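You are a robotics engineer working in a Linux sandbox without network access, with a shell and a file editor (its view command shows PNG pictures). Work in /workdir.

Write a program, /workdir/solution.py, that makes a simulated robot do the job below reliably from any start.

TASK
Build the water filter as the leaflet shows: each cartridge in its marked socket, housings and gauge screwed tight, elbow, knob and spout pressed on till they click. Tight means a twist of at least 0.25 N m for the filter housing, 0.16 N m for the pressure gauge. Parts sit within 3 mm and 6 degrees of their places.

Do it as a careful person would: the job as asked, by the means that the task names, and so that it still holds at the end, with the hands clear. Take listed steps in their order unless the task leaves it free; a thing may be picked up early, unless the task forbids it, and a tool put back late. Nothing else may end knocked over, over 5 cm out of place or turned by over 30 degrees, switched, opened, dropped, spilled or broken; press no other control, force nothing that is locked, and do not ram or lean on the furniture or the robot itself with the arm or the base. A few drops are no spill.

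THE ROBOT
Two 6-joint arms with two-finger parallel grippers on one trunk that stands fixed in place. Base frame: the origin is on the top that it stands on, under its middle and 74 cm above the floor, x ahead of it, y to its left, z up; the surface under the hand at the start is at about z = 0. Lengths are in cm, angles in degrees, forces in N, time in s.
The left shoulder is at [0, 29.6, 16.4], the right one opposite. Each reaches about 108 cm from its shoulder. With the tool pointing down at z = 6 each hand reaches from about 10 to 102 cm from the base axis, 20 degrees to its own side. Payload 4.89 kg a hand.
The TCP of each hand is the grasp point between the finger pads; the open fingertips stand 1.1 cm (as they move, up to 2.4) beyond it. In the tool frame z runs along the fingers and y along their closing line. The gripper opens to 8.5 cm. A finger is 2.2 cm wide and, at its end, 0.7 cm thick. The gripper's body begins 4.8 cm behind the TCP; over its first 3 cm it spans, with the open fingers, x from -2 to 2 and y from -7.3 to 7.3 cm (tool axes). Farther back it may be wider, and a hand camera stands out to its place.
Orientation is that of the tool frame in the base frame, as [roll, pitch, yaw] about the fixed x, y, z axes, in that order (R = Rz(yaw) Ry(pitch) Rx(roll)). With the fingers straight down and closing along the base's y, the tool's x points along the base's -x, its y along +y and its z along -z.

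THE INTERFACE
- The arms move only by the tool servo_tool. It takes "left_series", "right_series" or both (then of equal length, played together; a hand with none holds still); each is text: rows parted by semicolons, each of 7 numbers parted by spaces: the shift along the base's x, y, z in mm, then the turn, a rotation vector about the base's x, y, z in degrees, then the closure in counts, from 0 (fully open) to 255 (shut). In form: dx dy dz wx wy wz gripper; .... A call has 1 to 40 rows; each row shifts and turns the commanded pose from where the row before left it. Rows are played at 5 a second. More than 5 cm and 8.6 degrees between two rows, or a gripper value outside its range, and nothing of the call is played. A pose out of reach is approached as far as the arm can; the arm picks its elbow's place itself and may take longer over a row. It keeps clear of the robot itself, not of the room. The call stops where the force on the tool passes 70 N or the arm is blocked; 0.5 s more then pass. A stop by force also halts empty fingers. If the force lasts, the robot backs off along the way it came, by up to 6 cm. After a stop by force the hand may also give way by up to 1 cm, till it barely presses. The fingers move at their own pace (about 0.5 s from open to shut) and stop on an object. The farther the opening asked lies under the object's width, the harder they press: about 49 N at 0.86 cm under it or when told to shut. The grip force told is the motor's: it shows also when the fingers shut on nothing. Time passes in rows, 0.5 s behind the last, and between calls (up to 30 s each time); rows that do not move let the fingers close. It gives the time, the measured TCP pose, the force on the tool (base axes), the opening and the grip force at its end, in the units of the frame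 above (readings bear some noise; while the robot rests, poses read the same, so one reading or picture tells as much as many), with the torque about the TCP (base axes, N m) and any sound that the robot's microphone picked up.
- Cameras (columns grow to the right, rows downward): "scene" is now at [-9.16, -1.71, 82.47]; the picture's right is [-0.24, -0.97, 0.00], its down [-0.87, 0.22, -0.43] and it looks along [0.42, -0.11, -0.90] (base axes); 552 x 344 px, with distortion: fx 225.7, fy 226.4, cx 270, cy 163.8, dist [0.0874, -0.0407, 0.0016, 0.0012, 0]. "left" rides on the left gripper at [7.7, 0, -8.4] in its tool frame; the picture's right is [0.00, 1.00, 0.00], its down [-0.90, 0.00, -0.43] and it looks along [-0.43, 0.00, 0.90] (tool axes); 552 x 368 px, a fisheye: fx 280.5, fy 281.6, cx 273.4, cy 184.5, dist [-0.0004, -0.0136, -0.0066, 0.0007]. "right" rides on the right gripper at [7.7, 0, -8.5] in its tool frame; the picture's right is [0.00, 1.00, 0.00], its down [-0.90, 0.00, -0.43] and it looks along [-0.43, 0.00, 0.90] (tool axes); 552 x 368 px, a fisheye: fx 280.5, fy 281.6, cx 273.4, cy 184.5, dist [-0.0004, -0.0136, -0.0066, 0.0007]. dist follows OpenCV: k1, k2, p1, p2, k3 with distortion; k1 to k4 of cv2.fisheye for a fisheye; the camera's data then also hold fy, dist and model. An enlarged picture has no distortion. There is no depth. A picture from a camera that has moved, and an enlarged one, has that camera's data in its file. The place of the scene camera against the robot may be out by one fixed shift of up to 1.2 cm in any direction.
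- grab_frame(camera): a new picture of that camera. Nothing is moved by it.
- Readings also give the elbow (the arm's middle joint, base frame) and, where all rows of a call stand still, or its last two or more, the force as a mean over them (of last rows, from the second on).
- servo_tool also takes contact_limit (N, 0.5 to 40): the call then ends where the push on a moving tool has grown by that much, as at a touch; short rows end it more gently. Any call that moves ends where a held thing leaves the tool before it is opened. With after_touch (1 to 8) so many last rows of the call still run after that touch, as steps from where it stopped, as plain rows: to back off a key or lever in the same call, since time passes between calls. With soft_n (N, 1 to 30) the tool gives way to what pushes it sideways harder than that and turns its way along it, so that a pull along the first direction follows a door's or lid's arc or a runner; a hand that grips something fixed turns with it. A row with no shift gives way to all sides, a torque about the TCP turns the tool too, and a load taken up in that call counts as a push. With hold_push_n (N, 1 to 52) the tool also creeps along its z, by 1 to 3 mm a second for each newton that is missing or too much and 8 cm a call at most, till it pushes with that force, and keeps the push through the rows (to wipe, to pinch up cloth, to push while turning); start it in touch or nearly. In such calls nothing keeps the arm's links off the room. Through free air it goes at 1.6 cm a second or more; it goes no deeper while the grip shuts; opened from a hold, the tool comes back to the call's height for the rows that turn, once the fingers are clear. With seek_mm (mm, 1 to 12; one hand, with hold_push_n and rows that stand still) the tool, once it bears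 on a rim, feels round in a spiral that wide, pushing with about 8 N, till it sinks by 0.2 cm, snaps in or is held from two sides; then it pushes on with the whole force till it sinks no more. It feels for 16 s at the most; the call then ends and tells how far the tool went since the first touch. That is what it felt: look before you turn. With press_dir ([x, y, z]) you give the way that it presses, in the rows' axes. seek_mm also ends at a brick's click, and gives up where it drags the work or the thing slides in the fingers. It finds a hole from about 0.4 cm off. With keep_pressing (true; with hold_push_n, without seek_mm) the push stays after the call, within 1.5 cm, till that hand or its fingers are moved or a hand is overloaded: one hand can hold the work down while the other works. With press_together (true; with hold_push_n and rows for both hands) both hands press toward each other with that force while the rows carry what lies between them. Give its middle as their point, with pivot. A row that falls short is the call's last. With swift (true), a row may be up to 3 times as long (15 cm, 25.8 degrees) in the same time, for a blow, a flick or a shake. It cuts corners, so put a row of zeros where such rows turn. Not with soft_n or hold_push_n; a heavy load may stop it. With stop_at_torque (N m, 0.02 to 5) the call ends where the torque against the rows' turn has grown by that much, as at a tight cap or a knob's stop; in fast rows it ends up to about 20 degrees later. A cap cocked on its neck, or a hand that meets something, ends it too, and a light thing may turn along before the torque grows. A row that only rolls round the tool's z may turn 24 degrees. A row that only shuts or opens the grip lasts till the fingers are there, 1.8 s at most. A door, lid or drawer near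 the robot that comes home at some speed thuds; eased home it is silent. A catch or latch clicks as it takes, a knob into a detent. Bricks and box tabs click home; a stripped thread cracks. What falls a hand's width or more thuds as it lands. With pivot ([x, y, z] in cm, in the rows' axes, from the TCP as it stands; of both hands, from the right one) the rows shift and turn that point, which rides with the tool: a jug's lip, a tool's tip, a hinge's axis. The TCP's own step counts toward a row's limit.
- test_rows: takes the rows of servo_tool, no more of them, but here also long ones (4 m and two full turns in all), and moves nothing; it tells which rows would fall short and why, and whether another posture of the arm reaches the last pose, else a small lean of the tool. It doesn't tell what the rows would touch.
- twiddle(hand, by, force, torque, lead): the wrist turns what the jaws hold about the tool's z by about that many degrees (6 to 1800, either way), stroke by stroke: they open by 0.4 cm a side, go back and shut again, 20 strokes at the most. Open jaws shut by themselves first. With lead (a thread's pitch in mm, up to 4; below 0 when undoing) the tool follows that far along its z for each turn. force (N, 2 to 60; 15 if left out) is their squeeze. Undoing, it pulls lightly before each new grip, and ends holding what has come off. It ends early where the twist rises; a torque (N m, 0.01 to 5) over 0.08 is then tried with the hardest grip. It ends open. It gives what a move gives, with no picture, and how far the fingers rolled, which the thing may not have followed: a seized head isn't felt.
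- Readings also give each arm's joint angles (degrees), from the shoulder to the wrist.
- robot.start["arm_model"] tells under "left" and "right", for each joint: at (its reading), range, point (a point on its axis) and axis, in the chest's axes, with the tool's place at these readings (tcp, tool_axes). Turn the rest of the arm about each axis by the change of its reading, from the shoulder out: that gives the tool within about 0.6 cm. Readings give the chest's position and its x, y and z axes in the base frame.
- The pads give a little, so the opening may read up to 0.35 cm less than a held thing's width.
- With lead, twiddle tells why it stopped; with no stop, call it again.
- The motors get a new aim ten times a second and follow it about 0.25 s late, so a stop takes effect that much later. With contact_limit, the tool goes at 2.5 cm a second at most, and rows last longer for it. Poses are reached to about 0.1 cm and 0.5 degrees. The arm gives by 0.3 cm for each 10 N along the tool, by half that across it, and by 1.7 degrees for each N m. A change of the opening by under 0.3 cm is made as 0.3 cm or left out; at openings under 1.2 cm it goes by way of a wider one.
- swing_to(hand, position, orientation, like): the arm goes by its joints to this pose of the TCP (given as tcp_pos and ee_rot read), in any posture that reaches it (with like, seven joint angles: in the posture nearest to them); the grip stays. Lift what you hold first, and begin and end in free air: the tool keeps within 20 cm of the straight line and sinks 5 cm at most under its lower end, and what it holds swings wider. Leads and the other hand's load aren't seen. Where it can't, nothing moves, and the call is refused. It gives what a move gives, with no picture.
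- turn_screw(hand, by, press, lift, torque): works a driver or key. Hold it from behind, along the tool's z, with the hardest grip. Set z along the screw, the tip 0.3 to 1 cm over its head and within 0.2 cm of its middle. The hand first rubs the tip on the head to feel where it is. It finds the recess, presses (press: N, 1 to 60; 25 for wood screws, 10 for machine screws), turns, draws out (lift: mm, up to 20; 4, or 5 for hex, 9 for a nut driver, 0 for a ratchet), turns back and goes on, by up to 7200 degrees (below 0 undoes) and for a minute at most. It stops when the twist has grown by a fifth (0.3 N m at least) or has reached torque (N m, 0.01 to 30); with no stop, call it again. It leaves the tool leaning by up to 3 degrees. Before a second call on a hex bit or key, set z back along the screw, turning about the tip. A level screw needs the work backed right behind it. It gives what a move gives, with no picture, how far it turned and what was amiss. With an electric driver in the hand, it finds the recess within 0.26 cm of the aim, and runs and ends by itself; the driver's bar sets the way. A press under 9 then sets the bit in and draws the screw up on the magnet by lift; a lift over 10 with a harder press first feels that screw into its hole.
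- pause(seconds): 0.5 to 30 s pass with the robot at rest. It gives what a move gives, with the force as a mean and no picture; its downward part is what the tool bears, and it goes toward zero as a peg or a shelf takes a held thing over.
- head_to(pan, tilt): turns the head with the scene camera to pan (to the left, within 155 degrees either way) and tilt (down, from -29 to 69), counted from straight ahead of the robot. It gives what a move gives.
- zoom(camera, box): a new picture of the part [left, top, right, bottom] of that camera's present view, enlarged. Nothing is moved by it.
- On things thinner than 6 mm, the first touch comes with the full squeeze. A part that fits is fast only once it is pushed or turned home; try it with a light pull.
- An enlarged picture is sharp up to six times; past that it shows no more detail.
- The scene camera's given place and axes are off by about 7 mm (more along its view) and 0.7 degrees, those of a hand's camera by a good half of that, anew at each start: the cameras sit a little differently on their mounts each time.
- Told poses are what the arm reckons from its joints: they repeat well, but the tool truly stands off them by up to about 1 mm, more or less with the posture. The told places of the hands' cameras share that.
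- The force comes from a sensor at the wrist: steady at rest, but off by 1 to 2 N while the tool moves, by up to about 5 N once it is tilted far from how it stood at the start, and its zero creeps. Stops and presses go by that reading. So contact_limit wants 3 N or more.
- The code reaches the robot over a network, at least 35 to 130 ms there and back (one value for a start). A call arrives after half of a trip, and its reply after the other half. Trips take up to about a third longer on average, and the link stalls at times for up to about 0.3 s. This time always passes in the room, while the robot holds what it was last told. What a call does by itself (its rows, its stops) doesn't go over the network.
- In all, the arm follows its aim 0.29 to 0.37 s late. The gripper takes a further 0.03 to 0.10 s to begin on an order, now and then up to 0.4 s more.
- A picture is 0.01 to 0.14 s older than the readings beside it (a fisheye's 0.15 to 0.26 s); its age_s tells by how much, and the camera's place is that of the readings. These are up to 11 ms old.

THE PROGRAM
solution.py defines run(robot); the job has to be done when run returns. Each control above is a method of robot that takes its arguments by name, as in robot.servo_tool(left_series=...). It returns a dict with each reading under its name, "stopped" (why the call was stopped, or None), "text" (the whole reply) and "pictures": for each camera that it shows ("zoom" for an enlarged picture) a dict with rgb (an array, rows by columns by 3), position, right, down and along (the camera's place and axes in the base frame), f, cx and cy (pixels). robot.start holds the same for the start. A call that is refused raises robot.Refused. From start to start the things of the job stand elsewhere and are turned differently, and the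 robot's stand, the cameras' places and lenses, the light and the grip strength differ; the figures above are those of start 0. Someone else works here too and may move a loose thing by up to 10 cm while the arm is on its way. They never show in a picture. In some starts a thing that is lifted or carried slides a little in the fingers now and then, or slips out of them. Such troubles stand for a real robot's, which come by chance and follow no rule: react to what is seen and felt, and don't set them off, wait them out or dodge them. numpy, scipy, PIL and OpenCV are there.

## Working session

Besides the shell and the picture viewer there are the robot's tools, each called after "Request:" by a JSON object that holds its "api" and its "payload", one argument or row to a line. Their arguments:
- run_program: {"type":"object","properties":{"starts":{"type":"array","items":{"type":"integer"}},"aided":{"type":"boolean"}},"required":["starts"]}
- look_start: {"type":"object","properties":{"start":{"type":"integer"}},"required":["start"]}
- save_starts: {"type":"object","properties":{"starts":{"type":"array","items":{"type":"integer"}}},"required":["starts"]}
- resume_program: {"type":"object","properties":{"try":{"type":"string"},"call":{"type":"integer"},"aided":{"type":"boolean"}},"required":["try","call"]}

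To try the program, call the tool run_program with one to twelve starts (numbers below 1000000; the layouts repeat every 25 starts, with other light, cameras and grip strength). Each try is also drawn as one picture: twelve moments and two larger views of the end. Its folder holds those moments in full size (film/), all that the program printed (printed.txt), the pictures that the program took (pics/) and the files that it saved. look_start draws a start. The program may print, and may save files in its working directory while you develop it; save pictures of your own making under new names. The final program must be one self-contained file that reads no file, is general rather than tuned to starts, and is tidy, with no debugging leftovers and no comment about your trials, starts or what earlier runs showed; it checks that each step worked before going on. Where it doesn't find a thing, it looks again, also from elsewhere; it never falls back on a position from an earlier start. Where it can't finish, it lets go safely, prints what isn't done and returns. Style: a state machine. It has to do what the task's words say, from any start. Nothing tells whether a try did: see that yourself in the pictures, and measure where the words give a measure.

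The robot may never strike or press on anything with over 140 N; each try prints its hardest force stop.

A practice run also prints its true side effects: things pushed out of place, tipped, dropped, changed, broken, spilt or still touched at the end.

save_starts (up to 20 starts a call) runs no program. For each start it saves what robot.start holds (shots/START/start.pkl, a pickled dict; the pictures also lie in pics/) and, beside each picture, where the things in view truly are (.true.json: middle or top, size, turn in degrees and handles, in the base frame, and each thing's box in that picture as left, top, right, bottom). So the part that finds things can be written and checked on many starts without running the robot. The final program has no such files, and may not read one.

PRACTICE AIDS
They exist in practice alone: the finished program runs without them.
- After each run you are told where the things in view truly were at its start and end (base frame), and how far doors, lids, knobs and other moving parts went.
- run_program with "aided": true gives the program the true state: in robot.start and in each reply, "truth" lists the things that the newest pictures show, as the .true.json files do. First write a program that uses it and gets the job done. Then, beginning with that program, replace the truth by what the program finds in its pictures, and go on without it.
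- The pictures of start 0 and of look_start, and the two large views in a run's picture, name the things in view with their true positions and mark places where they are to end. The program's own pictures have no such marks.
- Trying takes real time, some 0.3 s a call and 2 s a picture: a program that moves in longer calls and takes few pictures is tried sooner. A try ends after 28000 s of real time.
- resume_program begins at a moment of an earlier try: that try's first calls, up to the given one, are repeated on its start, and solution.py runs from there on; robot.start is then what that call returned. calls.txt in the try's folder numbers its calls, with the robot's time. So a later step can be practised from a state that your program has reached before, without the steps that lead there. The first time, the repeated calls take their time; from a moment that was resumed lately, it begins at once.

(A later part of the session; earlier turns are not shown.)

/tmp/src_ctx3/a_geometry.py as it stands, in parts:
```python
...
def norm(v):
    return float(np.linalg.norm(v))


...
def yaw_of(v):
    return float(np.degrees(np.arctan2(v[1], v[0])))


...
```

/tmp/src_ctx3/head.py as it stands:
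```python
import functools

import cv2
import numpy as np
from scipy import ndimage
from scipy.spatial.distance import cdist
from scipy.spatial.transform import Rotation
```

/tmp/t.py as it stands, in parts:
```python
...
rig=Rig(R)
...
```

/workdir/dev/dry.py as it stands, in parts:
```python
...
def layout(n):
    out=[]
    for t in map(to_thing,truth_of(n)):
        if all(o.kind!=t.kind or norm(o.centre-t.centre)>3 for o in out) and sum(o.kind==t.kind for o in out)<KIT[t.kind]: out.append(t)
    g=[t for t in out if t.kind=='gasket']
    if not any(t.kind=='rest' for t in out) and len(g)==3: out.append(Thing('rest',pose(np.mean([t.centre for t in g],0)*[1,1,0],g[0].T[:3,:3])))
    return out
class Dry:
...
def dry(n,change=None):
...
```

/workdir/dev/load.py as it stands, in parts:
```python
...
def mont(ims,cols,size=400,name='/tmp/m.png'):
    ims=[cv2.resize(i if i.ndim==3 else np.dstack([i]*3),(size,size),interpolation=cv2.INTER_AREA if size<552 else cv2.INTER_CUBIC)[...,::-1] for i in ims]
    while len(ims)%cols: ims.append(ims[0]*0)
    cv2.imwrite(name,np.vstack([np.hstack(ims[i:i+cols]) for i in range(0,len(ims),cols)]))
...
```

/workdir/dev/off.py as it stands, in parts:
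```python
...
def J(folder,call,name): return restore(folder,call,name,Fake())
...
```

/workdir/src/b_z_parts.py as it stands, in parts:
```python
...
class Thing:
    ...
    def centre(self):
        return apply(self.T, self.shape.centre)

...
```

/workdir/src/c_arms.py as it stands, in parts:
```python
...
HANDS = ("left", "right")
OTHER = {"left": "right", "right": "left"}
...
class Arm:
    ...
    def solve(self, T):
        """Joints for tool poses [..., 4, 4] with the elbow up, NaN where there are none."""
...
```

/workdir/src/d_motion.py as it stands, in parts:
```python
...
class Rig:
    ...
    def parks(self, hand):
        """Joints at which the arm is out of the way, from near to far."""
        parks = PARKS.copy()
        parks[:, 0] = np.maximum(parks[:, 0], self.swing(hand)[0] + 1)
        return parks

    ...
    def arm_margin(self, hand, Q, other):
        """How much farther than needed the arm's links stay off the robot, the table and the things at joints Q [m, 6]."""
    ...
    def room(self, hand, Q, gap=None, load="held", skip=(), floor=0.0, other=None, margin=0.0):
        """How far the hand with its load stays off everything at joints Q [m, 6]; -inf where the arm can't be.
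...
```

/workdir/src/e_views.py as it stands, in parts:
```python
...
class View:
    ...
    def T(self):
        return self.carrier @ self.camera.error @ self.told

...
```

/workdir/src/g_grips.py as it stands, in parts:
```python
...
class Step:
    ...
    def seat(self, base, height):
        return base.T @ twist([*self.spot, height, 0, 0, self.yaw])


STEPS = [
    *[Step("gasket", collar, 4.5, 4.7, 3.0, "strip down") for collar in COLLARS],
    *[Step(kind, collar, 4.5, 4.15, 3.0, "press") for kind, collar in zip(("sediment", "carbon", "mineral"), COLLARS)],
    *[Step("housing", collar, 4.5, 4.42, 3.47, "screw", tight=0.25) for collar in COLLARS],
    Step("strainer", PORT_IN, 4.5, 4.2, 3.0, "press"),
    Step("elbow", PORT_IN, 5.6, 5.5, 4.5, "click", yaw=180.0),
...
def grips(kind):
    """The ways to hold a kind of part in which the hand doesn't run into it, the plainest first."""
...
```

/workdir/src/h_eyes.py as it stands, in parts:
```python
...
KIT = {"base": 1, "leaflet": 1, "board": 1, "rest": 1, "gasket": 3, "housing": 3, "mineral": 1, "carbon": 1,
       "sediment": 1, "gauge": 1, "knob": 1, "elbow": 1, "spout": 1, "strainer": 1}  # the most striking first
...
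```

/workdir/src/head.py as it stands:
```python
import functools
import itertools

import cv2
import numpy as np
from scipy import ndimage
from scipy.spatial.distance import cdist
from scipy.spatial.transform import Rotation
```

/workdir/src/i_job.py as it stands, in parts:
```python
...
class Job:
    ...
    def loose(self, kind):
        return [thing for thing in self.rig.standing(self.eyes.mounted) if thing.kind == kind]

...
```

```bash
cd /workdir && cat src/f_match.py; cat dev/dry.py dev/w.py dev/off.py dev/ed.py dev/mk.sh dev/build.sh dev/lg.sh
```

```text
# ----------------------------------------------------------------------------
# Finding: shapes are matched to the edges and colours of views, then fitted to the edges
# ----------------------------------------------------------------------------
# Poses are in the base frame or, where a holder is named, in that hand's tool frame.
def to_camera(view, holder):
    return inv(view.T) @ view.tools[holder] if holder else inv(view.T)


def mean_of(values, counted):
    return (values * counted).sum(1) / (counted.sum(1) + 1e-6)


def likeness(shape, poses, views, tolerance, holder=None, whole=False, stride=1):
    """How well the shape, at each of the poses, explains the views: 0 to 1. With whole, glimpses count for little."""
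    total, weight = np.zeros((2, len(poses)))
    spreads = SPREADS_IN_HAND if holder else SPREADS
    for view in views:
        C = to_camera(view, holder)
        centres = apply(C, poses[:, :3, :3] @ shape.centre + poses[:, :3, 3])
        size = np.array(view.rgb.shape[1::-1]) / 2
        reach = 0.5 * shape.reach * view.f / np.maximum(centres[:, 2:], 1)
        inside = np.flatnonzero((np.abs(view.pixels(centres) - size) < size + reach).all(1) & (centres[:, 2] > 4))
        local = (C @ poses[inside]).astype(np.float32)
        directions = (-(centres[inside, None].astype(np.float32) @ local[:, :3, :3])[:, 0] @ DIRECTIONS.T).argmax(1)
        for direction in np.unique(directions):
            chosen = directions == direction
            R, shift = local[chosen, :3, :3].transpose(0, 2, 1), local[chosen, None, :3, 3]
            points, tangents, spots, materials = (part[::stride] for part in shape.probes(direction))
            points, tangents = points @ R + shift, tangents @ R
            row, column, seen = view.shows(points)
            along = tangents[..., :2] * points[..., 2:] - points[..., :2] * tangents[..., 2:]
            bins = np.rint(np.arctan2(along[..., 1], along[..., 0]) * 8 / np.pi).astype(int) % 8
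            off = view.edge_distance[bins, row, column] / (1.5 + tolerance * view.f / np.maximum(points[..., 2], 1))
            edges, share = mean_of(np.maximum(1 - off * off, 0), seen), seen.mean(1) ** (3 if whole else 1)
            row, column, seen = view.shows(spots @ R + shift)
            odd = (view.colours[row, column] - view.camera.table - LOOKS[materials]) / spreads[materials]
            colours = mean_of(1 / (1 + ((odd * odd).sum(-1) / 8) ** 2), seen)
            total[inside[chosen]] += share * edges * colours
            weight[inside[chosen]] += share
    return total / (weight + min(0.2, 2 / shape.reach))


def jiggled(shape, poses, spread, count, random):
    """Each pose, and copies of it that are shifted and turned about the shape's centre at random."""
    six = random.normal(size=(len(poses), count, 6)) * spread
    six[:, 0] = 0
    R = Rotation.from_rotvec(six[..., 3:].reshape(-1, 3), degrees=True).as_matrix().reshape(-1, count, 3, 3)
    new = np.repeat(poses[:, None], count, 1)
    centres = new[..., :3, :3] @ shape.centre + new[..., :3, 3] + six[..., :3]
    new[..., :3, :3] = R @ new[..., :3, :3]
    new[..., :3, 3] = centres - new[..., :3, :3] @ shape.centre
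    return new


def distinct(shape, poses, scores, apart, count):
    """The best poses that lie so far apart or face another way."""
    order = np.argsort(-scores)[:60 * count]
    marks = np.hstack([poses[order, :3, :3] @ shape.centre + poses[order, :3, 3],
                       poses[order, :3, 2] * apart, poses[order, :3, 0] * apart * (not shape.round)])
    kept, left = [], np.ones(len(order), bool)
    while left.any() and len(kept) < count:
        kept.append(order[left.argmax()])
        left &= np.linalg.norm(marks - marks[left.argmax()], axis=1) > apart
    return poses[kept]


def search(shape, poses, views, tolerance, spread, count, holder=None, whole=False):
    """Homes in from guesses that are good to a tolerance. Gives the best poses that differ."""
    random = np.random.default_rng(0)
    if len(poses) > 2000:
        poses = poses[np.argsort(-likeness(shape, poses, views, tolerance, holder, whole, 4))[:2000 + len(poses) // 50]]
    poses = distinct(shape, poses, likeness(shape, poses, views, tolerance, holder, whole), 1.5 * tolerance, 8 * count)
    for level, keep in ((0.7, 6), (0.5, 4), (0.35, 3), (0.25, 2), (0.15, 1.5), (0.1, 1)):
        tries = jiggled(shape, poses, level * np.asarray(spread), 50, random)
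        scores = likeness(shape, tries.reshape(-1, 4, 4), views, level * tolerance, holder, whole).reshape(len(poses), -1)
        poses = distinct(shape, tries[np.arange(len(poses)), scores.argmax(1)], scores.max(1), tolerance, int(keep * count))
    return poses


def edge_points(shape, T, view, radius, holder):
    """Outline points of the shape, and for each the plane through the eye in which the picture has its edge."""
    C = to_camera(view, holder) @ T
    points, tangents, weights = shape.edges(inv(C)[:3, 3], 160 + 24 * shape.reach)
    seen = view.shows(apply(C, points))[2]
    points, tangents, weights, whole = points[seen], tangents[seen], weights[seen], weights.sum()
    if len(points) < 8:
        return points[:0], points[:0], weights[:0]
    u = view.pixels(apply(C, points))
    along = unit(view.pixels(apply(C, points + 0.01 * tangents)) - u)
    normal = along[:, ::-1] * [1, -1]
    reach = 2 + radius * view.f / apply(C, shape.centre)[2]
    steps = np.arange(-int(reach) - 1.5, int(reach) + 1.6, 0.5)
    profile = 0
    for aside in (-2, 0, 2):
        grid = (u[:, None] + steps[:, None] * normal[:, None] + aside * along[:, None]).astype(np.float32)
        profile += cv2.remap(view.logs, grid, None, cv2.INTER_LINEAR, borderMode=cv2.BORDER_REPLICATE) / 3
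    slope = np.linalg.norm(profile[:, 2:] - profile[:, :-2], axis=2)
    before, peak, after, steps = slope[:, :-2], slope[:, 1:-1], slope[:, 2:], steps[2:-2]
    merit = np.sqrt(peak.clip(0, 0.15)) * np.exp(-(steps / reach) ** 2) * ((peak >= before) & (peak > after) & (peak > 0.015))
    best = np.arange(len(u)), merit.argmax(1)
    offset = steps[best[1]] + 0.25 * ((before - after) / np.minimum(before - 2 * peak + after, -1e-6))[best].clip(-1, 1)
    found = u + offset[:, None] * normal
    planes = unit(np.column_stack([normal * view.f, ((view.middle - found) * normal).sum(1)]))
    return points, planes, weights / whole * (merit[best] > 0) * (peak[best] / 0.06).clip(0, 1)


def fit(shape, T, views, slack, radius=0.3, holder=None, calibrate=False, starts=None):
    """Fits the pose to the edges in the views. The slack tells how far (cm, degrees) it may be off in each way.

    With calibrate, the error of the views' camera is fitted too; starts are each view's own first poses."""
    first, camera = T, views[0].camera
    slack = np.concatenate([slack, [0.5] * 6 if calibrate else [1e-6] * 6])
    while radius > 0.04:
        found = [edge_points(shape, own, view, radius, holder) for view, own in zip(views, starts or [T] * len(views))]
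        for scale in (9.0, 9.0, 3.0, 1.0, 1.0) if starts else (2.0, 1.0, 1.0):
            centre = apply(T, shape.centre)
            away = np.concatenate([centre - apply(first, shape.centre), difference(first, T)[1],
                                   *difference(np.eye(4), camera.error if calibrate else np.eye(4))])
            stiffness, pull = np.diag(slack ** -2.0), -away / slack ** 2
            for view, (points, planes, weights) in zip(views, found):
                C, world = to_camera(view, holder), apply(T, points)
                local = apply(C, world)
                miss, push = (local * planes).sum(1), planes @ C[:3, :3]
                mount = camera.error @ view.told
                back, lever = -planes @ mount[:3, :3].T, apply(mount, local) - camera.error[:3, 3]
                J = np.hstack([push, np.radians(np.cross(world - centre, push)), back, np.radians(np.cross(lever, back))])
                noise = 0.02 + 0.3 * local[:, 2] / view.f
                weights = 20 * weights / noise ** 2 / (1 + (miss / (scale * (noise + radius / 4))) ** 2)
                stiffness, pull = stiffness + J.T @ (J * weights[:, None]), pull - J.T @ (weights * miss)
            step = np.linalg.solve(stiffness, pull)
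            T = shifted(turned(T, step[3:6], centre), step[:3])
            if calibrate:
                camera.error = shifted(turned(camera.error, step[9:]), step[6:9])
        radius, starts = radius * 0.62, None
    return pose(T[:3, 3], rot_between(first[:3, 2], T[:3, 2]) @ first[:3, :3]) if shape.round else T


def support(things, spots):
    """The height of what lies under spots [n, 2]: the table, or the flat of one of the things."""
    height = np.zeros(len(spots))
    for thing in things:
        local = apply(inv(thing.T), np.column_stack([spots, 0 * height]))
        if thing.kind in FLATS:
            inside = (np.abs(local[:, :2]) < thing.shape.boxes[0][1][:2]).all(1)
            height[inside] = FLATS[thing.kind]
    return height


def rested(kind, T, things):
    """The nearest pose in which a thing rests squarely on what is under it."""
    shape, R = SHAPES[kind], T[:3, :3]
    ups = [rest[2] for rest in RESTS[kind]] + [unit(R[2] * [1, 1, 0])] * (shape.round and len(RESTS[kind]) > 1)
    up = max(ups, key=lambda up: R[2] @ up)
    centre = apply(T, shape.centre)
    T = turned(T, rotvec(rot_between(R @ up, EZ)), centre)
    return shifted(T, (support(things, centre[None, :2])[0] - apply(T, shape.skin)[:, 2].min()) * EZ)


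def find(kind, views, spots, things, count=1, tumbled=False):
    """The likeliest poses of a thing that rests at one of the spots, with their likeness, best first."""
    shape = SHAPES[kind]
    tolerance = min(0.45 + 0.09 * shape.reach, 1.8)
    grid = tolerance * 1.1
    spots = np.unique(np.round(spots / grid), axis=0) * grid
    places = np.column_stack([spots, support(things, spots)])
    for thing in things:
        places = places[thing.distance(places + 0.2 * EZ) > 0]
    if not len(places) or not views:
        return []
    poses = []
    for R in RESTS[kind][:None if tumbled else USUAL_RESTS.get(kind, 1)]:
        steps = 1 if shape.round and abs(R[2, 2]) > 0.99 else int(4 * shape.reach / tolerance) + 4
        for yaw in FACING.get(kind, np.arange(steps) * 360 / steps):
            T = pose((0, 0, 0), rot([0, 0, yaw]) @ R)
            T[:3, 3] = -np.append(apply(T, shape.centre)[:2], apply(T, shape.skin)[:, 2].min())
            poses.append(np.repeat(T[None], len(places), 0))
            poses[-1][:, :3, 3] += places
    turn = np.degrees(tolerance / shape.reach)
    loose = 0.0 if kind in FLATS or kind in FACING else 3.0 if tumbled else 1.0
    spread = [tolerance, tolerance, 0.5 * loose ** 0.5, 0.25 * turn * loose, 0.25 * turn * loose, turn]
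    poses = search(shape, np.vstack(poses), views, tolerance, spread, count + 3, whole=True)
    slack = [1, 1, 0.02 + 0.3 * loose, 0.1 + 3 * loose, 0.1 + 3 * loose, 5]
    poses = np.array([fit(shape, T, showing(views, apply(T, shape.centre), shape.reach), slack, 0.15) for T in poses])
    scores = likeness(shape, poses, views, 0.06 + 0.01 * shape.reach, whole=True)
    return [(scores[k], poses[k]) for k in np.argsort(-scores)]


def showing(views, point, reach):
    """The views whose pictures take in some of what lies within reach of a point."""
    def margin(view):
        local = apply(inv(view.T), point)
        size = np.array(view.rgb.shape[1::-1]) / 2
        return (size - np.abs(view.pixels(local) - size)).min() * max(local[2], 0.5) / view.f

    return [view for view in views if margin(view) > -reach / 2] or views[:1]


def sharp_likeness(shape, T, views, holder=None):
    return likeness(shape, T[None], views, 0.06 + 0.01 * shape.reach, holder)[0]


def track(shape, T, views, spread, holder=None):
    """The likeness and the pose of a thing that is expected at T, give or take a spread (cm, degrees)."""
    def oddness(other):
        off = np.concatenate([apply(other, shape.centre) - apply(T, shape.centre), difference(T, other)[1]])
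        return ((off / (spread + 0.05)) ** 2).sum()

    spread = np.asarray(spread, float)
    guesses = jiggled(shape, T[None], spread, 400, np.random.default_rng(0))[0]
    starts = [T, *search(shape, guesses, views, max(0.6 * spread[:3].max(), 0.25), 0.6 * spread, 2, holder)]
    fits = [fit(shape, T, views, spread + 0.01, 0.15, holder, starts=[start] * len(views)) for start in starts]
    return max(((sharp_likeness(shape, fitted, views, holder), fitted) for fitted in fits),
               key=lambda found: found[0] - (0.04 if holder else 0.01) * oddness(found[1]))
# kinematic dry run with true perception:  python3 dev/dry.py [-v] layouts...
import sys,glob,json,pickle,time,traceback
for f in ['/workdir/src/head.py']+sorted(glob.glob('/workdir/src/[a-i]_*.py')): exec(compile(open(f).read(),f,'exec'))
np.set_printoptions(suppress=True,precision=1,linewidth=200)
NAMES={'filter base':'base','rubber gasket':'gasket','sediment cartridge':'sediment','carbon cartridge':'carbon','mineral cartridge':'mineral','filter housing':'housing','mesh strainer':'strainer','inlet elbow':'elbow','pressure gauge':'gauge','tap knob':'knob','swan-neck spout':'spout','water filter leaflet':'leaflet','gasket rest':'rest','fittings board':'board'}
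def truth_of(n):
    seen={}
    for s in (n,n+25,n+50):
      for f in glob.glob('/workdir/shots/%d/pics/*.true.json'%s):
        d=json.load(open(f))
        for t in (d if isinstance(d,list) else d['things']):
            if t['name'] in NAMES and abs(t['centre'][1])<85: seen[t['name'],round(t['centre'][0]/2+.26),round(t['centre'][1]/2+.26)]=t
    for f in glob.glob('/workdir/runs/*_start%d/view_[1-7]?_*.pkl'%n)[:40]:
        for t in pickle.load(open(f,'rb')).get('truth') or []:
            if t['name'] in NAMES and abs(t['centre'][1])<85: seen[t['name'],round(t['centre'][0]/2+.26),round(t['centre'][1]/2+.26)]=t
    return list(seen.values())
def to_thing(t):
    k=NAMES[t['name']]; R=np.eye(3); yaw=t['yaw']
    if t['tilt']>45 and k!='leaflet': R=RESTS[k][0] if k in('elbow','spout') else LYING
    if k=='elbow': yaw+=180
    if k=='spout' and t['tilt']>45 and t['centre'][2]>1.2: R=rot([t['tilt'],0,0])
    T=pose((0,0,0),rot([0,0,yaw])@R); T[:3,3]=t['centre']-apply(T,SHAPES[k].centre)
    T[2,3]-=min(apply(T,SHAPES[k].skin)[:,2].min(),0); return Thing(k,T)
def layout(n):
    out=[]
    for t in map(to_thing,truth_of(n)):
        if all(o.kind!=t.kind or norm(o.centre-t.centre)>3 for o in out) and sum(o.kind==t.kind for o in out)<KIT[t.kind]: out.append(t)
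    g=[t for t in out if t.kind=='gasket']
    if not any(t.kind=='rest' for t in out) and len(g)==3: out.append(Thing('rest',pose(np.mean([t.centre for t in g],0)*[1,1,0],g[0].T[:3,:3])))
    return out
class Dry:
    Refused=type('Refused',(Exception,),{})
    def __init__(s,n):
        s.start=pickle.load(open('/workdir/shots/%d/start.pkl'%n,'rb')); s.r={k:v for k,v in s.start.items() if k!='pictures'}; s.r['text']=''; s.n=0; s.hold={'left':0,'right':0}; s.T={}; s.r['time']=0
    def servo_tool(s,**a):
        h='left' if 'left_series' in a else 'right'; rig=s.job.rig; T=rig.aims[h]; s.n+=1; s.r['text']=''
        for row in a[h+'_series'].split(';'):
            v=np.array(row.split(),float); T2=shifted(turned(T,v[3:6]),v[:3]/10); q=rig.arms[h].solve(T2); s.r['time']+=0.2
            if norm(v[:3])>50 or (norm(v[3:6])>8.6 and not(norm(v[3:6])<24 and angle_between(np.abs(v[3:6]),np.abs(T[:3,2]))<1)): raise s.Refused('row too long %s'%v)
            if not np.isfinite(q).all(): s.r['text']='out of reach'; s.say('REACH',h,T2[:3,3]); break
            if np.abs(q-np.delete(s.r[h+'_joint angles'],2)).max()>60: s.say('JUMP',h,q)
            T=T2; s.r[h+'_joint angles']=np.insert(q,2,0); gap=8.5*(1-v[6]/255)
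            if gap>s.hold[h]: s.hold[h]=0
            s.r[h+'_finger_gap']=max(gap,s.hold[h])
            for t in s.true:
                if t.kind in TALL and t in rig.standing()+[t]*(t not in rig.things) and np.min(rig.arms[h].shoulder_gaps([q[0]],t))<0: s.say('SHOULDER',h,t.kind)
        s.r[h+'_tcp_pos']=T[:3,3].copy(); s.r[h+'_ee_rot']=Rotation.from_matrix(T[:3,:3]).as_euler('xyz',degrees=True); s.r['time']+=0.7
        return dict(s.r,stopped='torque' if 'stop_at_torque' in a else None)
    def head_to(s,**a): return dict(s.r)
    def say(s,*a):
        m=' '.join(map(str,a))
        if m not in s.notes: s.notes.append(m)
class V:
    def __init__(s,c): s.camera=c
    def closer(s,t): return s
    def expect(s,t): pass
    def share(s,t): return 1
Camera.view=lambda s,p,z: V(s); Camera.learn_table=lambda s,v: None; HeadCamera.face=lambda s,p: None
Eyes.follow=Eyes.weigh_up=Eyes.anchor=lambda s,*a,**k: 0.8
Eyes.seating=lambda s,*a,**k:(0.8,np.zeros(3),np.zeros(3))
def discover(s,kind,views,spots,count,least,searching=False):
    new=[t for t in s.rig.robot.true if t.kind==kind and t not in s.rig.things and np.linalg.norm(spots-t.centre[:2],axis=1).min()<1][:count]
    s.rig.things+=new; return [(0.8,t) for t in new]
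Eyes.discover=discover; Eyes.take_stock=lambda s,v: None
def calibrate(s,hand,base,overview):
    away=-90 if hand=='left' else 90; n=sum(len(s.look(base.centre,30,d,sight_line(az,sl),(hand,),yaw,[base])) for az,sl,d,yaw in ((0,0,40,0),(0,0,24,180),(away,36,30,away+180),(away+120,36,30,away+300),(away-120,36,30,away+60)))
    if n<4: s.rig.robot.say('calib',hand,n)
    return 0.8
Eyes.calibrate=calibrate
_g=Job.grasp
def grasp(s,hand,grip):
    j=s.rig.jaws
    def jaws(h,g): s.rig.robot.hold[h]=grip.width; return j(h,g)
    s.rig.jaws=jaws
    try: _g(s,hand,grip)
    finally: del s.rig.jaws
    s.rig.robot.trail.append('%s%s%.0f'%(hand[0].upper(),grip.way[0],(25*grip.cost)**.5))
Job.grasp=grasp
def push(s,*a,**k): s.rig.clicked=True
Job.push=push; Job.tighten=lambda s,*a: True
def wrapped(name,after):
    f=getattr(Job,name)
    def g(s,*a): r=f(s,*a); after(s,r); return r
    g.__name__=name; setattr(Job,name,g)
wrapped('carry',lambda s,r: s.watcher or s.rig.robot.trail.append('nowatch'))
wrapped('set_aside',lambda s,r: s.rig.robot.trail.append('ASIDE'))
wrapped('next_step',lambda s,r: s.steps and s.rig.robot.trail.append('|'+s.step.kind[:3]))
def dry(n,change=None):
    rb=Dry(n); rb.true=layout(n); rb.notes=[]; rb.trail=[]; job=rb.job=Job(rb); t0=time.process_time()
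    if change: change(job,rb.true)
    kinds=[t.kind for t in rb.true]; lack=[k for k,c in KIT.items() if kinds.count(k)<c]
    job.steps=[st for i,st in enumerate(job.steps) if sum(x.kind==st.kind for x in job.steps[:i])<kinds.count(st.kind)]
    KIT0=dict(KIT); KIT.update({k:kinds.count(k) for k in KIT}); out=[]
    globals()['print']=lambda *a: out.append(' '.join(map(str,a))[:90])
    count=[0]; ns=job.next_step
    def limited():
        count[0]+=1
        if count[0]>40: raise RuntimeError('loop')
        return ns()
    job.next_step=limited
    try: job.run()
    except Exception as e: out.append('CRASH '+repr(e)+str([(x.name,x.lineno) for x in traceback.extract_tb(e.__traceback__)][-4:]))
    del globals()['print']; KIT.update(KIT0)
    tr=' '.join(rb.trail).replace(' |','|'); print(n,'OK' if not job.steps else 'FAIL','t%.0f cpu%.0f'%(rb.r['time'],time.process_time()-t0),'lack',lack,tr[:330] if VERB or job.steps else ' '.join(x for x in tr.split('|') if 'ASIDE' in x or 'nowatch' in x)[:200],rb.notes[:4] or '',list(dict.fromkeys(out))[:4] or '',flush=True)
    return job
VERB='-v' in sys.argv
if __name__=='__main__' and sys.argv[0].endswith('dry.py'):
    for n in [int(a) for a in sys.argv[1:] if a.isdigit()]: dry(n)


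# ---- development wrapper: logs, state snapshots, resume ----
import pickle,time,traceback,os,sys,io
RESUME=None
NAMES={'base':'filter base','gasket':'rubber gasket','sediment':'sediment cartridge','carbon':'carbon cartridge','mineral':'mineral cartridge','housing':'filter housing','strainer':'mesh strainer','elbow':'inlet elbow','gauge':'pressure gauge','knob':'tap knob','spout':'swan-neck spout','leaflet':'water filter leaflet','rest':'gasket rest','board':'fittings board'}
np.set_printoptions(suppress=True,precision=2,linewidth=200)
class Counted:
    def __init__(s,robot,n=0): s._r=robot; s.n=n; s.start=robot.start; s.Refused=robot.Refused; s.pics=0
    def __getattr__(s,k):
        if k.startswith('_'): raise AttributeError(k)
        f=getattr(s._r,k)
        def g(**a):
            s.n+=1; r=f(**a); s.last=r
            if k=='servo_tool': trace(s,a,r)
            return r
        return g
LOG=None
def log(*a): print(*a,file=LOG,flush=True)
def trace(s,a,r):
    h='left' if 'left_series' in a else 'right'; o={k:v for k,v in a.items() if 'series' not in k and k!='press_dir'}
    ex=[x.replace(' the force on the tool changed by as much as was asked; the commanded pose now lies on the row\'s line, as far along as',' touch')[:170] for x in r['text'].split('\n') if not x.startswith(('time:','left_','right_','chest','head pan','left joints','right joints'))]
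    log('      #%d %s n%d'%(s.n,h[0],a[h+'_series'].count(';')+1),*['%s=%s'%(k[:6],v) for k,v in o.items()],r[h+'_tcp_pos'],r[h+'_ee_rot'],'F',r[h+'_force'],'T',r[h+'_ft_torque'],'g',r[h+'_finger_gap'],r[h+'_grasp_force'],ex or '')
def err(rig,th):
    c=[t for t in rig.readings.get('truth') or [] if t['name']==NAMES[th.kind]]
    if not c: return ''
    t=min(c,key=lambda t:norm(t['centre']-th.centre)); return 'err %s'%(th.centre-t['centre'])
def spy(cls,name,show):
    f=getattr(cls,name)
    def g(s,*a,**k):
        pre=show(s,a,None,None); r=f(s,*a,**k); log('   ',name,'#%d'%s.rig.robot.n,show(s,a,r,pre)); return r
    setattr(cls,name,g)
def dd(A,B): a,b=difference(A,B); return '%s %s'%(a,b.round(1))
spy(Eyes,'follow',lambda s,a,r,p: a[0].T.copy() if p is None else '%s %.2f views %d at %s moved %s %s'%(a[0].kind,r,len(a[1]),a[0].centre,dd(p,a[0].T),err(s.rig,a[0])))
spy(Eyes,'weigh_up',lambda s,a,r,p: s.rig.load[a[0]][1].copy() if p is None else '%.2f views %d in-hand change %s foot %s %s'%(r,len(a[1]),dd(p,s.rig.load[a[0]][1]),s.rig.load[a[0]][0].T[:3,3],err(s.rig,s.rig.load[a[0]][0])))
spy(Eyes,'anchor',lambda s,a,r,p: s.base.T.copy() if p is None else '%.2f moved %s nudges %s %s'%(r,dd(p,s.base.T),[str(apply(v.carrier@inv(v.tools[v.camera.name]),s.rig.tool(a[0][0].camera.name)[:3,3]*[1,1,0]+4*EZ)-s.rig.tool(a[0][0].camera.name)[:3,3]*[1,1,0]-4*EZ) for v in a[0]],err(s.rig,s.base)))
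spy(Eyes,'calibrate',lambda s,a,r,p: 1 if p is None else '%s %.2f error %s base %s'%(a[0],r,dd(np.eye(4),s.cameras[a[0]].error),a[1].centre))
spy(Eyes,'seating',lambda s,a,r,p: 1 if p is None else '%s %.2f views %d off %s %s %s'%(a[0].kind,r[0],len(a[1]),r[1],r[2].round(1),err(s.rig,a[0])))
spy(Eyes,'forget',lambda s,a,r,p: 1 if p is None else '%s %s %s'%(a[0].kind,a[0].centre,err(s.rig,a[0])))
spy(Planner,'pick',lambda s,a,r,p: 1 if p is None else r and '%s %s lean %.0f on %s'%(r[0],r[1].way,(25*r[1].cost)**.5,r[3]))
spy(Planner,'meeting',lambda s,a,r,p: 1 if p is None else 'lean %.0f at %s'%((25*r[0].cost)**.5,r[1][:3,3]))
spy(Job,'push',lambda s,a,r,p: 1 if p is None else '%s N foot %.2f (entered %.2f home %.2f) click %s'%(a[0],s.part.T[2,3],s.step.entered,s.step.home,s.rig.clicked))
spy(Job,'tighten',lambda s,a,r,p: 1 if p is None else str(r))
_find=find
def find(kind,*a,**k):
    t=time.process_time(); r=_find(kind,*a,**k); log('    find',kind,['%.2f %s'%(s,apply(T,SHAPES[kind].centre).round(1)) for s,T in r[:5 if KIT[kind]>1 else 3]],'%.0fs'%(time.process_time()-t)); return r
class Pick(pickle.Pickler):
    def persistent_id(s,o):
        if isinstance(o,Counted): return 'robot'
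        if isinstance(o,Shape): return ('shape',[k for k,v in SHAPES.items() if v is o][0])
        if isinstance(o,Step): return ('step',STEPS.index(o))
        if isinstance(o,type) and o.__name__ in globals() and globals()[o.__name__] is o: return ('class',o.__name__)
        if isinstance(o,View):
            if not hasattr(o,'file'):
                o.file=os.path.abspath('view_%d_%d.pkl'%(o.call,id(o)%1000))
                pickle.dump({k:(cv2.imencode('.png',v)[1] if k=='rgb' else v) for k,v in o.__dict__.items() if k not in('camera','logs','colours','edge_distance','range')},open(o.file,'wb'))
            return ('view',os.path.basename(o.file),o.camera)
class Unpick(pickle.Unpickler):
    def persistent_load(s,p):
        if p=='robot': return s.robot
        if p[0]=='view':
            v=View.__new__(View); v.__dict__.update(pickle.load(open([d+'/'+p[1] for d in s.dirs if os.path.exists(d+'/'+p[1])][0],'rb'))); v.rgb=cv2.imdecode(v.rgb,-1); v.camera=p[2]; del v.file; return v
        return {'shape':SHAPES,'step':STEPS,'class':globals()}[p[0]][p[1]]
RECENT=[]
_vinit=View.__init__
def vinit(s,picture,camera): _vinit(s,picture,camera); s.call=camera.rig.robot.n; s.truth=camera.rig.readings.get('truth'); RECENT.append(s)
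View.__init__=vinit
def snapshot(job,name):
    keep=job.rig.readings; job.rig.readings={k:v for k,v in keep.items() if k!='pictures'}; job.recent=list(RECENT); RECENT.clear()
    lenses={c:c.lens for c in (*job.eyes.cameras.values(),job.eyes.head)}
    for c,l in lenses.items(): c.lens=dict(l,rgb=np.zeros(l['rgb'].shape[:2]+(0,)))
    Pick(open('state_%d_%s.pkl'%(job.rig.robot.n,name),'wb')).dump(job); job.rig.readings=keep
def restore(folder,call,name,robot):
    import glob
    d=(glob.glob('/workdir/runs/%s'%folder) or glob.glob('/workdir/runs/%s*'%folder))[0]; u=Unpick(open(glob.glob('%s/state_%d_%s.pkl'%(d,call,name))[0],'rb')); u.robot=robot; u.dirs=[d]; return u.load()
STATES=[k for k in 'check_shoulders survey next_step locate pick pass_over set_aside carry aim insert strip_down press screw inspect recover search finish give_up make_room refind_base take_stock'.split() if hasattr(Job,k)]
def logged(name):
    f=getattr(Job,name)
    def g(s):
        snapshot(s,name); log('%s #%d t%.0f cpu%.0f %s'%(name.upper(),s.rig.robot.n,s.rig.readings['time'],time.process_time(),s.steps[0].kind if s.steps else ''))
        try: return f(s)
        except BaseException as e:
            log('  !!',repr(e),[(x.name,x.lineno) for x in traceback.extract_tb(e.__traceback__) if x.name!='g']); print('  in',name,'#%d'%s.rig.robot.n)
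            try: snapshot(s,'failed')
            except Exception: pass
            raise
    g.__name__=name; setattr(Job,name,g)
for k in STATES: logged(k)
def run(robot):
    global LOG
    LOG=open('log.txt','w')
    if RESUME:
        job=restore(*RESUME[:3],Counted(robot,RESUME[1])); first=getattr(job,RESUME[2]); job.check_shoulders=first; Job.__getstate__=lambda s:{k:v for k,v in s.__dict__.items() if k!='check_shoulders'}
    else: job=Job(Counted(robot))
    for o,k,v in ((job,'fast',False),(job.eyes,'lost',[])): o.__dict__.setdefault(k,v)
    job.rig.__dict__.setdefault('clicked',False); job.rig.__dict__.setdefault('aims',{h:job.rig.tool(h) for h in HANDS})
    if job.eyes.base:
        for th in job.rig.things: u,_,vt=np.linalg.svd(th.T[:3,:3]); th.T=pose(th.T[:3,3],u@vt)
    if 'before' in globals(): before(job)
    job.run(); print('end #%d t%.0f cpu%.0f left %d'%(job.rig.robot.n,job.rig.readings['time'],time.process_time(),len(job.steps)))
import sys,glob
for f in ['/workdir/src/head.py']+sorted(glob.glob('/workdir/src/[a-i]_*.py'))+['/workdir/dev/w.py']: exec(compile(open(f).read(),f,'exec'))
LOG=sys.stdout
class Fake:
    n=0; Refused=KeyError
    def __init__(s): s.start=pickle.load(open('/workdir/shots/13/start.pkl','rb'))
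def snapshot(*a): pass
def J(folder,call,name): return restore(folder,call,name,Fake())
src=open('/workdir/dev/load.py').read(); exec(src[src.index('def mont'):src.index('def table_colour')])
def sub(p,a,b):
    s=open(p).read(); assert s.count(a)==1,(p,a,s.count(a)); open(p,'w').write(s.replace(a,b))
def span(p,a,b,new):
    s=open(p).read(); i=s.index(a); j=s.index(b,i) if b else len(s); open(p,'w').write(s[:i]+new+s[j:])
A,B,P,C,M,V,F,G,H,J=['/workdir/src/'+x for x in 'a_geometry.py b_shapes.py b_z_parts.py c_arms.py d_motion.py e_views.py f_match.py g_grips.py h_eyes.py i_job.py'.split()]
W='/workdir/dev/w.py'
#!/bin/bash
# mk.sh [folder call state] [extra.py]
cd /workdir; dev/build.sh solution.py dev/w.py
if [ -n "$3" ]; then echo "RESUME=('$1',$2,'$3')" >> solution.py; shift 3; fi
[ -n "$1" ] && cat "$1" >> solution.py
python3 -m py_compile solution.py && echo built
#!/bin/bash
# build.sh out extra...
cd /workdir; out=$1; shift
cat src/head.py src/[a-i]_*.py "$@" > $out
#!/bin/bash
# lg.sh 030_start1 [width] : log without the call trace
d=/workdir/runs/$1; [ -d $d ] || d=$(ls -d /workdir/runs/${1}* | tail -1); grep -v '^      #' $d/log.txt | cut -c1-${2:-200}
```

```bash
cd /workdir && export OMP_NUM_THREADS=1 OPENBLAS_NUM_THREADS=1 && cat > /tmp/l.py <<'E'
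exec(open('/workdir/dev/dry.py').read())
for n in range(25):
    L=layout(n); kinds=[t.kind for t in L]; lack=[k for k,c in KIT.items() if kinds.count(k)<c]
    b=[t for t in L if t.kind=='base'][0]
    near=['%s%s'%(t.kind[:4],t.centre[:2].round().astype(int)) for t in L if min(norm(t.centre[:2]-[6,42]),norm(t.centre[:2]-[6,-42]))<25]
    print(n,'base',b.centre[:2].round(),'%.0f'%yaw_of(b.T[:3,0]),'lack',lack,'nearroot',' '.join(near))
E
python3 /tmp/l.py; ls shots | wc -l; ls runs | tail -12
```

```text
0 base [ 41. -20.] 81 lack [] nearroot elbo[ 25 -30] boar[ 25 -47]
1 base [36. 16.] -10 lack [] nearroot gask[21 55] gask[21 47] gask[20 38] mine[16 24] hous[ 20 -30] rest[21 47]
2 base [26.  1.] 5 lack ['board'] nearroot gask[24 31] sedi[18 47] carb[-1 32] stra[ 27 -44] gaug[ 14 -28] spou[  2 -28]
3 base [23. -2.] 168 lack ['board'] nearroot gask[22 38] gask[21 30] gask[20 21] elbo[ 19 -31] rest[21 30]
4 base [36. -7.] -90 lack ['board'] nearroot gask[19 28] stra[ 17 -26] elbo[ 27 -45] spou[  9 -22]
5 base [44. 12.] 83 lack ['board'] nearroot gask[26 42] gask[27 33] hous[ 12 -25] rest[27 33]
6 base [35.  3.] -134 lack ['board', 'knob', 'strainer'] nearroot gask[25 42] gask[25 33] gask[24 25] elbo[ 18 -33] rest[25 33]
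7 base [34.  8.] 98 lack ['board'] nearroot gask[11 24] sedi[29 39] gaug[  4 -20]
8 base [32. -4.] -88 lack ['board'] nearroot gask[22 32] gask[18 25] rest[18 25]
9 base [28. -6.] -160 lack ['board'] nearroot gask[18 32] gask[21 24] stra[ 18 -50] rest[21 24]
10 base [31. -7.] -89 lack ['board'] nearroot hous[ 18 -21] elbo[ 20 -44] gaug[ 24 -59]
11 base [31. -6.] -91 lack ['board'] nearroot gask[20 33] sedi[12 21] gask[21 24] hous[ 19 -60] hous[  3 -26] rest[21 24]
12 base [35. -3.] -178 lack [] nearroot gask[24 26] elbo[ 29 -52] gaug[ 18 -38] spou[ 15 -19] boar[ 21 -41]
13 base [36. -4.] -90 lack [] nearroot hous[ 10 -29] boar[ 25 -37]
14 base [ 30. -17.] -90 lack ['board'] nearroot gask[13 21] stra[ 28 -40] elbo[ 16 -27] gaug[  3 -63] knob[ -4 -28]
15 base [40. -6.] -96 lack ['board'] nearroot stra[ 30 -42] knob[ 24 -58]
16 base [35.  9.] -91 lack ['board'] nearroot gask[22 36] gask[21 27] carb[25 50] knob[  6 -19] spou[ 20 -54] rest[21 27]
17 base [36. 13.] -90 lack ['strainer'] nearroot gask[23 55] gask[21 47] gask[19 39] gaug[ 16 -26] rest[21 47]
18 base [ 29. -12.] -91 lack ['board'] nearroot gask[13 29] sedi[22 23] gask[13 21] stra[ 22 -49] knob[  2 -24] spou[ 30 -43] rest[13 21]
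19 base [34.  3.] -93 lack ['board'] nearroot gask[16 29] gask[14 21] stra[ 18 -21] gaug[ 13 -27] rest[14 21]
20 base [30. -7.] 5 lack [] nearroot gask[26 33] mine[12 21] hous[ 12 -27] boar[ 25 -37]
21 base [30. -6.] -79 lack ['board'] nearroot gask[25 31] elbo[ 16 -27] knob[ 27 -29]
22 base [36. -6.] -91 lack ['board', 'elbow', 'strainer'] nearroot gask[25 30]
23 base [24.  1.] 169 lack ['board', 'strainer'] nearroot carb[29 42] elbo[ 17 -31] spou[ 27 -55]
24 base [29.  9.] -88 lack ['board'] nearroot gask[26 48] gask[25 39] carb[25 57] gask[23 31] spou[  3 -24] rest[25 39]
25
024_start13
025_start13
026_start13
027_start13
028_start13
029_start13
030_start0
030_start1
030_start12
030_start2
030_start20
030_start7
```

```bash
cd /workdir && for d in runs/02[4-9]_start13; do grep -v '^      #' $d/log.txt | grep -A28 'PICK.*elbow' | cut -c1-170; done | tail -45
```

```text
PICK #752 t1514 cpu12 elbow
    pick #752 left side lean 0 on True
    follow #757 elbow 0.68 views 1 at [ 31.1  -34.42   0.9 ] moved [-0.17  0.2   0.01] [-0.1  0.   0.8] err [-0.2  -0.02 -0.  ]
    follow #757 elbow 0.74 views 2 at [ 30.98 -34.43   1.3 ] moved [-0.12 -0.02  0.38] [ 2.9 -0.2 -0.1] err [-0.32 -0.03  0.4 ]
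PASS_OVER #763 t1540 cpu13 elbow
    meeting #763 lean 22 at [52.22 21.21 16.79]
    weigh_up #769 0.86 views 2 in-hand change [-0.07  0.08  0.32] [ 4.1 -1.  -1.4] foot [52.11 20.97 16.54] err [-0.07 -0.1   0.2 ]
    weigh_up #772 0.81 views 2 in-hand change [ 0.03 -0.07  0.03] [0.8 2.  1.4] foot [52.19 20.93 16.54] err [-0.03 -0.1   0.22]
CARRY #779 t1571 cpu15 elbow
AIM #781 t1578 cpu16 elbow
    anchor #783 0.74 moved [ 0.04 -0.1   0.  ] [ 0.   0.  -0.5] nudges ['[ 0.   -0.02 -0.03]', '[-0.01  0.04 -0.03]'] err [-0.03 -0.09 -0.09]
    weigh_up #785 0.79 views 2 in-hand change [-0.05 -0.06  0.11] [-0.4 -0.8 -0.3] foot [31.38  6.76 12.42] err [ 0.1  -0.02  0.04]
    anchor #789 0.64 moved [0.01 0.03 0.  ] [0.  0.  0.2] nudges ['[-0.02  0.   -0.01]', '[ 0.06  0.03 -0.  ]'] err [-0.02 -0.06 -0.09]
    weigh_up #791 0.79 views 2 in-hand change [-0.02  0.01  0.02] [ 0.2  0.2 -0.1] foot [31.51  6.76  6.52] err [0.02 0.01 0.02]
INSERT #792 t1586 cpu18 elbow
PRESS #801 t1600 cpu18 elbow
INSPECT #809 t1612 cpu18 elbow
    anchor #813 0.78 moved [-0.03  0.01 -0.  ] [-0. -0. -0.] nudges ['[-0.02  0.03 -0.02]', '[ 0.01 -0.02  0.02]'] err [-0.05 -0.04 -0.1 ]
    seating #815 elbow 0.74 views 2 off [ 0.01  0.04 -0.01] [ 0.1  0.2 -0.1] err [-0.04 -0.02  0.06]
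NEXT_STEP #815 t1616 cpu20 gauge
LOCATE #815 t1616 cpu20 gauge
    follow #817 gauge 0.76 views 1 at [21.97 -4.9   1.5 ] moved [ 0.18 -0.5  -0.05] [-5.9 -4.2  0.1] err [-0.13 -0.1  -0.  ]
PICK #817 t1620 cpu20 gauge
    pick #817 left top lean 12 on True
    follow #822 gauge 0.73 views 1 at [22.03 -4.8   1.5 ] moved [0.06 0.1  0.01] [ 0.5 -0.6  0. ] err [-0.07  0.    0.  ]
    follow #822 gauge 0.77 views 2 at [22.   -4.86  1.53] moved [-0.05 -0.06  0.03] [-0.3  0.4  0. ] err [-0.1  -0.06  0.03]
CARRY #828 t1651 cpu23 gauge
AIM #830 t1661 cpu25 gauge
    anchor #832 0.76 moved [ 0.07 -0.01  0.  ] [-0.   0.   0.2] nudges ['[ 0.02 -0.03 -0.01]', '[-0.03  0.07 -0.06]'] err [ 0.02 -0.06 -0.1 ]
```

```bash
cd /workdir && export OMP_NUM_THREADS=1 OPENBLAS_NUM_THREADS=1 && cat > /tmp/l.py <<'E'
exec(open('/workdir/dev/dry.py').read())
def assembled(n,k):
    rb=Dry(n); rb.true=layout(n); rb.notes=[]; rb.trail=[]; job=rb.job=Job(rb)
    base=[t for t in rb.true if t.kind=='base'][0]; job.eyes.base=base
    things=list(rb.true)
    for st in STEPS[:k]:
        t=[t for t in things if t.kind==st.kind and t not in job.eyes.mounted][0]; t.T=st.seat(base,st.home); job.eyes.mounted.append(t)
    job.rig.things=things; job.steps=STEPS[k:]
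    return job
if __name__=='__main__':
  job=assembled(2,10); rig=job.rig; base=job.eyes.base; st=job.step; th=job.loose('elbow')[0]
  for g in grips('elbow'):
    if g.way!='top': continue
    out=[]
    for h in HANDS:
        T=st.seat(base,st.home+0.4)@g.T; q=rig.arms[h].solve(T)
        o=rig.parks(OTHER[h])[-1]
        out.append('%s q%s m%.1f r%.2f'%(h[0],q.round(),rig.arm_margin(h,q[None],o[None])[0] if np.isfinite(q).all() else -99,rig.room(h,q,g.opening,None,[th],other=o,margin=-50)[0]))
    print(g.T[:3,2].round(2),g.T[:3,0].round(1),*out)
E
python3 /tmp/l.py
```

```text
[ 0.  0. -1.] [-1.  0.  0.] l q[  62.    7.  123.  131.   90. -113.] m2.4 r-0.86 r q[  56.   -4.  135.  131.   90. -129.] m2.4 r-0.86
[ 0.  0. -1.] [ 1. -0.  0.] l q[ 62.   7. 123. 131.  90.  67.] m1.7 r-0.86 r q[ 56.  -4. 135. 131.  90.  51.] m1.7 r-0.86
[-0.2  0.  -1. ] [-1.   0.   0.2] l q[  68.    8.  125.  136.  101. -107.] m1.1 r0.07 r q[  63.   -4.  138.  141.  100. -123.] m1.1 r0.07
[ 0.2  0.  -1. ] [-1.   0.  -0.2] l q[  55.    8.  122.  124.   80. -120.] m3.0 r-1.14 r q[  50.   -1.  131.  121.   82. -136.] m3.0 r-1.14
[-0.2  0.  -1. ] [ 1.   0.  -0.2] l q[ 68.   8. 125. 136. 101.  73.] m0.1 r0.07 r q[ 63.  -4. 138. 141. 100.  57.] m0.1 r0.07
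[ 0.2  0.  -1. ] [ 1.  -0.   0.2] l q[ 55.   8. 122. 124.  80.  60.] m3.0 r-1.14 r q[ 50.  -1. 131. 121.  82.  44.] m3.0 r-1.14
[-0.4  0.  -0.9] [-0.9  0.   0.4] l q[  73.   10.  125.  140.  112. -103.] m-1.1 r0.89 r q[  69.   -1.  140.  149.  110. -118.] m0.0 r0.89
[ 0.4  0.  -0.9] [-0.9  0.  -0.4] l q[  51.   10.  120.  117.   72. -126.] m3.3 r-1.17 r q[  45.    2.  127.  112.   76. -142.] m3.3 r-1.17
[-0.4  0.  -0.9] [ 0.9  0.  -0.4] l q[ 73.  10. 125. 140. 112.  77.] m-1.2 r0.89 r q[ 69.  -1. 140. 149. 110.  62.] m-1.2 r0.89
[ 0.4  0.  -0.9] [ 0.9 -0.   0.4] l q[ 51.  10. 120. 117.  72.  54.] m3.3 r-1.17 r q[ 45.   2. 127. 112.  76.  38.] m3.3 r-1.17
[-0.5  0.  -0.8] [-0.8  0.   0.5] l q[ 78.  13. 126. 143. 122. -98.] m-4.8 r1.37 r q[  75.    2.  142.  156.  120. -113.] m-1.7 r1.37
[ 0.5  0.  -0.8] [-0.8  0.  -0.5] l q[  47.   13.  117.  109.   65. -133.] m3.7 r-1.28 r q[  42.    6.  124.  103.   71. -147.] m3.7 r-1.28
[-0.5  0.  -0.8] [ 0.8  0.  -0.5] l q[ 78.  13. 126. 143. 122.  82.] m-4.8 r1.37 r q[ 75.   2. 142. 156. 120.  67.] m-2.2 r1.37
[ 0.5  0.  -0.8] [ 0.8 -0.   0.5] l q[ 47.  13. 117. 109.  65.  47.] m3.7 r-1.28 r q[ 42.   6. 124. 103.  71.  33.] m3.7 r-1.28
[-0.7  0.  -0.7] [-0.7  0.   0.7] l q[ 84.  18. 125. 144. 135. -91.] m-7.0 r1.27 r q[  82.   10.  143.  165.  134. -108.] m-3.5 r1.27
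[ 0.7  0.  -0.7] [-0.7  0.  -0.7] l q[  43.   18.  113.   97.   58. -142.] m4.1 r-0.85 r q[  39.   13.  118.   92.   67. -155.] m4.1 r-0.85
[-0.7  0.  -0.7] [ 0.7  0.  -0.7] l q[ 84.  18. 125. 144. 135.  89.] m-7.0 r1.27 r q[ 82.  10. 143. 165. 134.  72.] m-3.8 r1.27
[ 0.7  0.  -0.7] [ 0.7 -0.   0.7] l q[ 43.  18. 113.  97.  58.  38.] m4.1 r-0.85 r q[ 39.  13. 118.  92.  67.  25.] m4.1 r-0.85
```

```bash
cd /workdir && export OMP_NUM_THREADS=1 OPENBLAS_NUM_THREADS=1 && for s in 1 2; do dev/lg.sh 030_start$s 150 | head -9; ls runs/030_start$s/state_*survey*; done; cat dev/load.py | sed -n '/def mont/,/def table_colour/p'; cat > /tmp/l.py <<'E'
exec(open('/workdir/dev/off.py').read())
ims=[]
for s in (1,2):
    f=sorted(glob.glob('/workdir/runs/030_start%d/state_*_survey.pkl'%s),key=lambda p:int(p.split('_')[-2]))[0]
    job=J('030_start%d'%s,int(f.split('_')[-2]),'survey'); ims+=[v.rgb for v in job.recent[:2]]
mont(ims,4,400)
E
python3 /tmp/l.py
```

```text
CHECK_SHOULDERS #0 t0 cpu0 gasket
    find housing ['0.10 [31.8 30.4  2.8]', '0.07 [28.4 23.5  3.6]', '0.07 [32.1 29.7  3.2]', '0.07 [28.  28.2  5.1]'] 0s
    find mineral ['0.15 [29.7 25.5  4.3]', '0.06 [29.5 29.1  4.6]', '0.05 [29.8 29.9  4.7]'] 0s
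    find carbon ['0.12 [29.7 26.9  4.4]', '0.09 [29.5 34.2  4.3]', '0.09 [29.5 29.1  4.6]'] 0s
    find sediment ['0.13 [29.8 25.9  4.8]', '0.08 [29.4 29.1  4.5]', '0.06 [30.8 34.1  5.5]'] 0s
    find housing ['0.10 [-11.1  48.9   2.8]', '0.10 [-11.3  54.5   2.9]', '0.10 [-5.2 23.   3.1]', '0.09 [-12.5  48.3   3. ]'] 0s
    find mineral ['0.17 [-7.6 42.   4.4]', '0.17 [-10.1  46.    6. ]', '0.16 [-10.2  59.3   4.7]'] 0s
    find carbon ['0.16 [20.3 29.7  5.5]', '0.13 [-7.2 41.3  5.6]', '0.11 [-6.5 22.1  4.4]'] 0s
    find sediment ['0.27 [-10.2  46.3   4.4]', '0.22 [-6.6 35.7  4.7]', '0.22 [-9.4 38.2  5.3]'] 0s
runs/030_start1/state_10_survey.pkl
runs/030_start1/state_12_survey.pkl
CHECK_SHOULDERS #0 t0 cpu0 gasket
    find housing ['0.08 [27.  58.1  2.9]', '0.08 [27.6 58.2  3. ]', '0.08 [24.1 58.5  5.2]', '0.07 [22.7 59.6  5.5]'] 0s
    find mineral ['0.12 [23.  63.8  4.9]', '0.11 [23.9 63.5  4.6]', '0.09 [24.1 59.8  5.6]'] 0s
    find carbon ['0.14 [30.6 40.4  4.8]', '0.10 [24.6 59.4  5.6]', '0.10 [23.6 60.3  4.6]'] 0s
    find sediment ['0.25 [24.9 63.8  5. ]', '0.18 [22.8 64.   4.7]', '0.14 [23.9 59.9  4.1]'] 0s
    find housing ['0.11 [ 3.2 29.6  3.3]', '0.11 [-1.3 34.6  5.7]', '0.10 [-12.   59.4   3.6]', '0.09 [ 2.  28.1  2.4]'] 0s
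    find mineral ['0.22 [-2.1 33.7  4.8]', '0.14 [ 1.5 26.5  5.3]', '0.12 [-13.1  34.1   5.3]'] 0s
    find carbon ['0.60 [-2.  33.8  4.5]', '0.59 [-2.3 33.2  6.3]', '0.27 [-2.7 32.4  5.6]'] 0s
    find sediment ['0.21 [-13.3  32.    5.2]', '0.19 [-13.4  59.    5.2]', '0.18 [-8.5 64.2  5.4]'] 0s
runs/030_start2/state_109_survey.pkl
runs/030_start2/state_10_survey.pkl
runs/030_start2/state_133_survey.pkl
runs/030_start2/state_18_survey.pkl
runs/030_start2/state_39_survey.pkl
runs/030_start2/state_62_survey.pkl
runs/030_start2/state_85_survey.pkl
def mont(ims,cols,size=400,name='/tmp/m.png'):
    ims=[cv2.resize(i if i.ndim==3 else np.dstack([i]*3),(size,size),interpolation=cv2.INTER_AREA if size<552 else cv2.INTER_CUBIC)[...,::-1] for i in ims]
    while len(ims)%cols: ims.append(ims[0]*0)
    cv2.imwrite(name,np.vstack([np.hstack(ims[i:i+cols]) for i in range(0,len(ims),cols)]))
def overlay(v,things,holder=None,crop=None):
    S=2; im=cv2.resize((255*(v.rgb/255.)**.8).astype(np.uint8),None,fx=S,fy=S,interpolation=cv2.INTER_CUBIC); us=[]
    for t in things:
        C=to_camera(v,holder)@t.T
        if apply(C,t.shape.centre)[2]<4: continue
        P,_,w=t.shape.edges(inv(C)[:3,3],200+20*t.shape.reach); X=apply(C,P); ok=v.shows(X)[2] if hasattr(v,'range') else np.ones(len(P),bool)
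        for u,k,ww in zip((v.pixels(X)+.5)*S-.5,ok,w):
            if np.abs(u).max()<5000: cv2.circle(im,(int(round(u[0])),int(round(u[1]))),1,((255,0,0) if ww>.5 else (255,255,0)) if k else (0,255,255),-1)
        us.append(v.pixels(apply(C,t.shape.centre))*S); r=t.shape.reach*v.f/apply(C,t.shape.centre)[2]*S
    if crop: r=int(r*crop); im=cv2.getRectSubPix(im,(2*r,2*r),tuple(map(float,us[0])))
    return im
def table_colour(cams,views):
```

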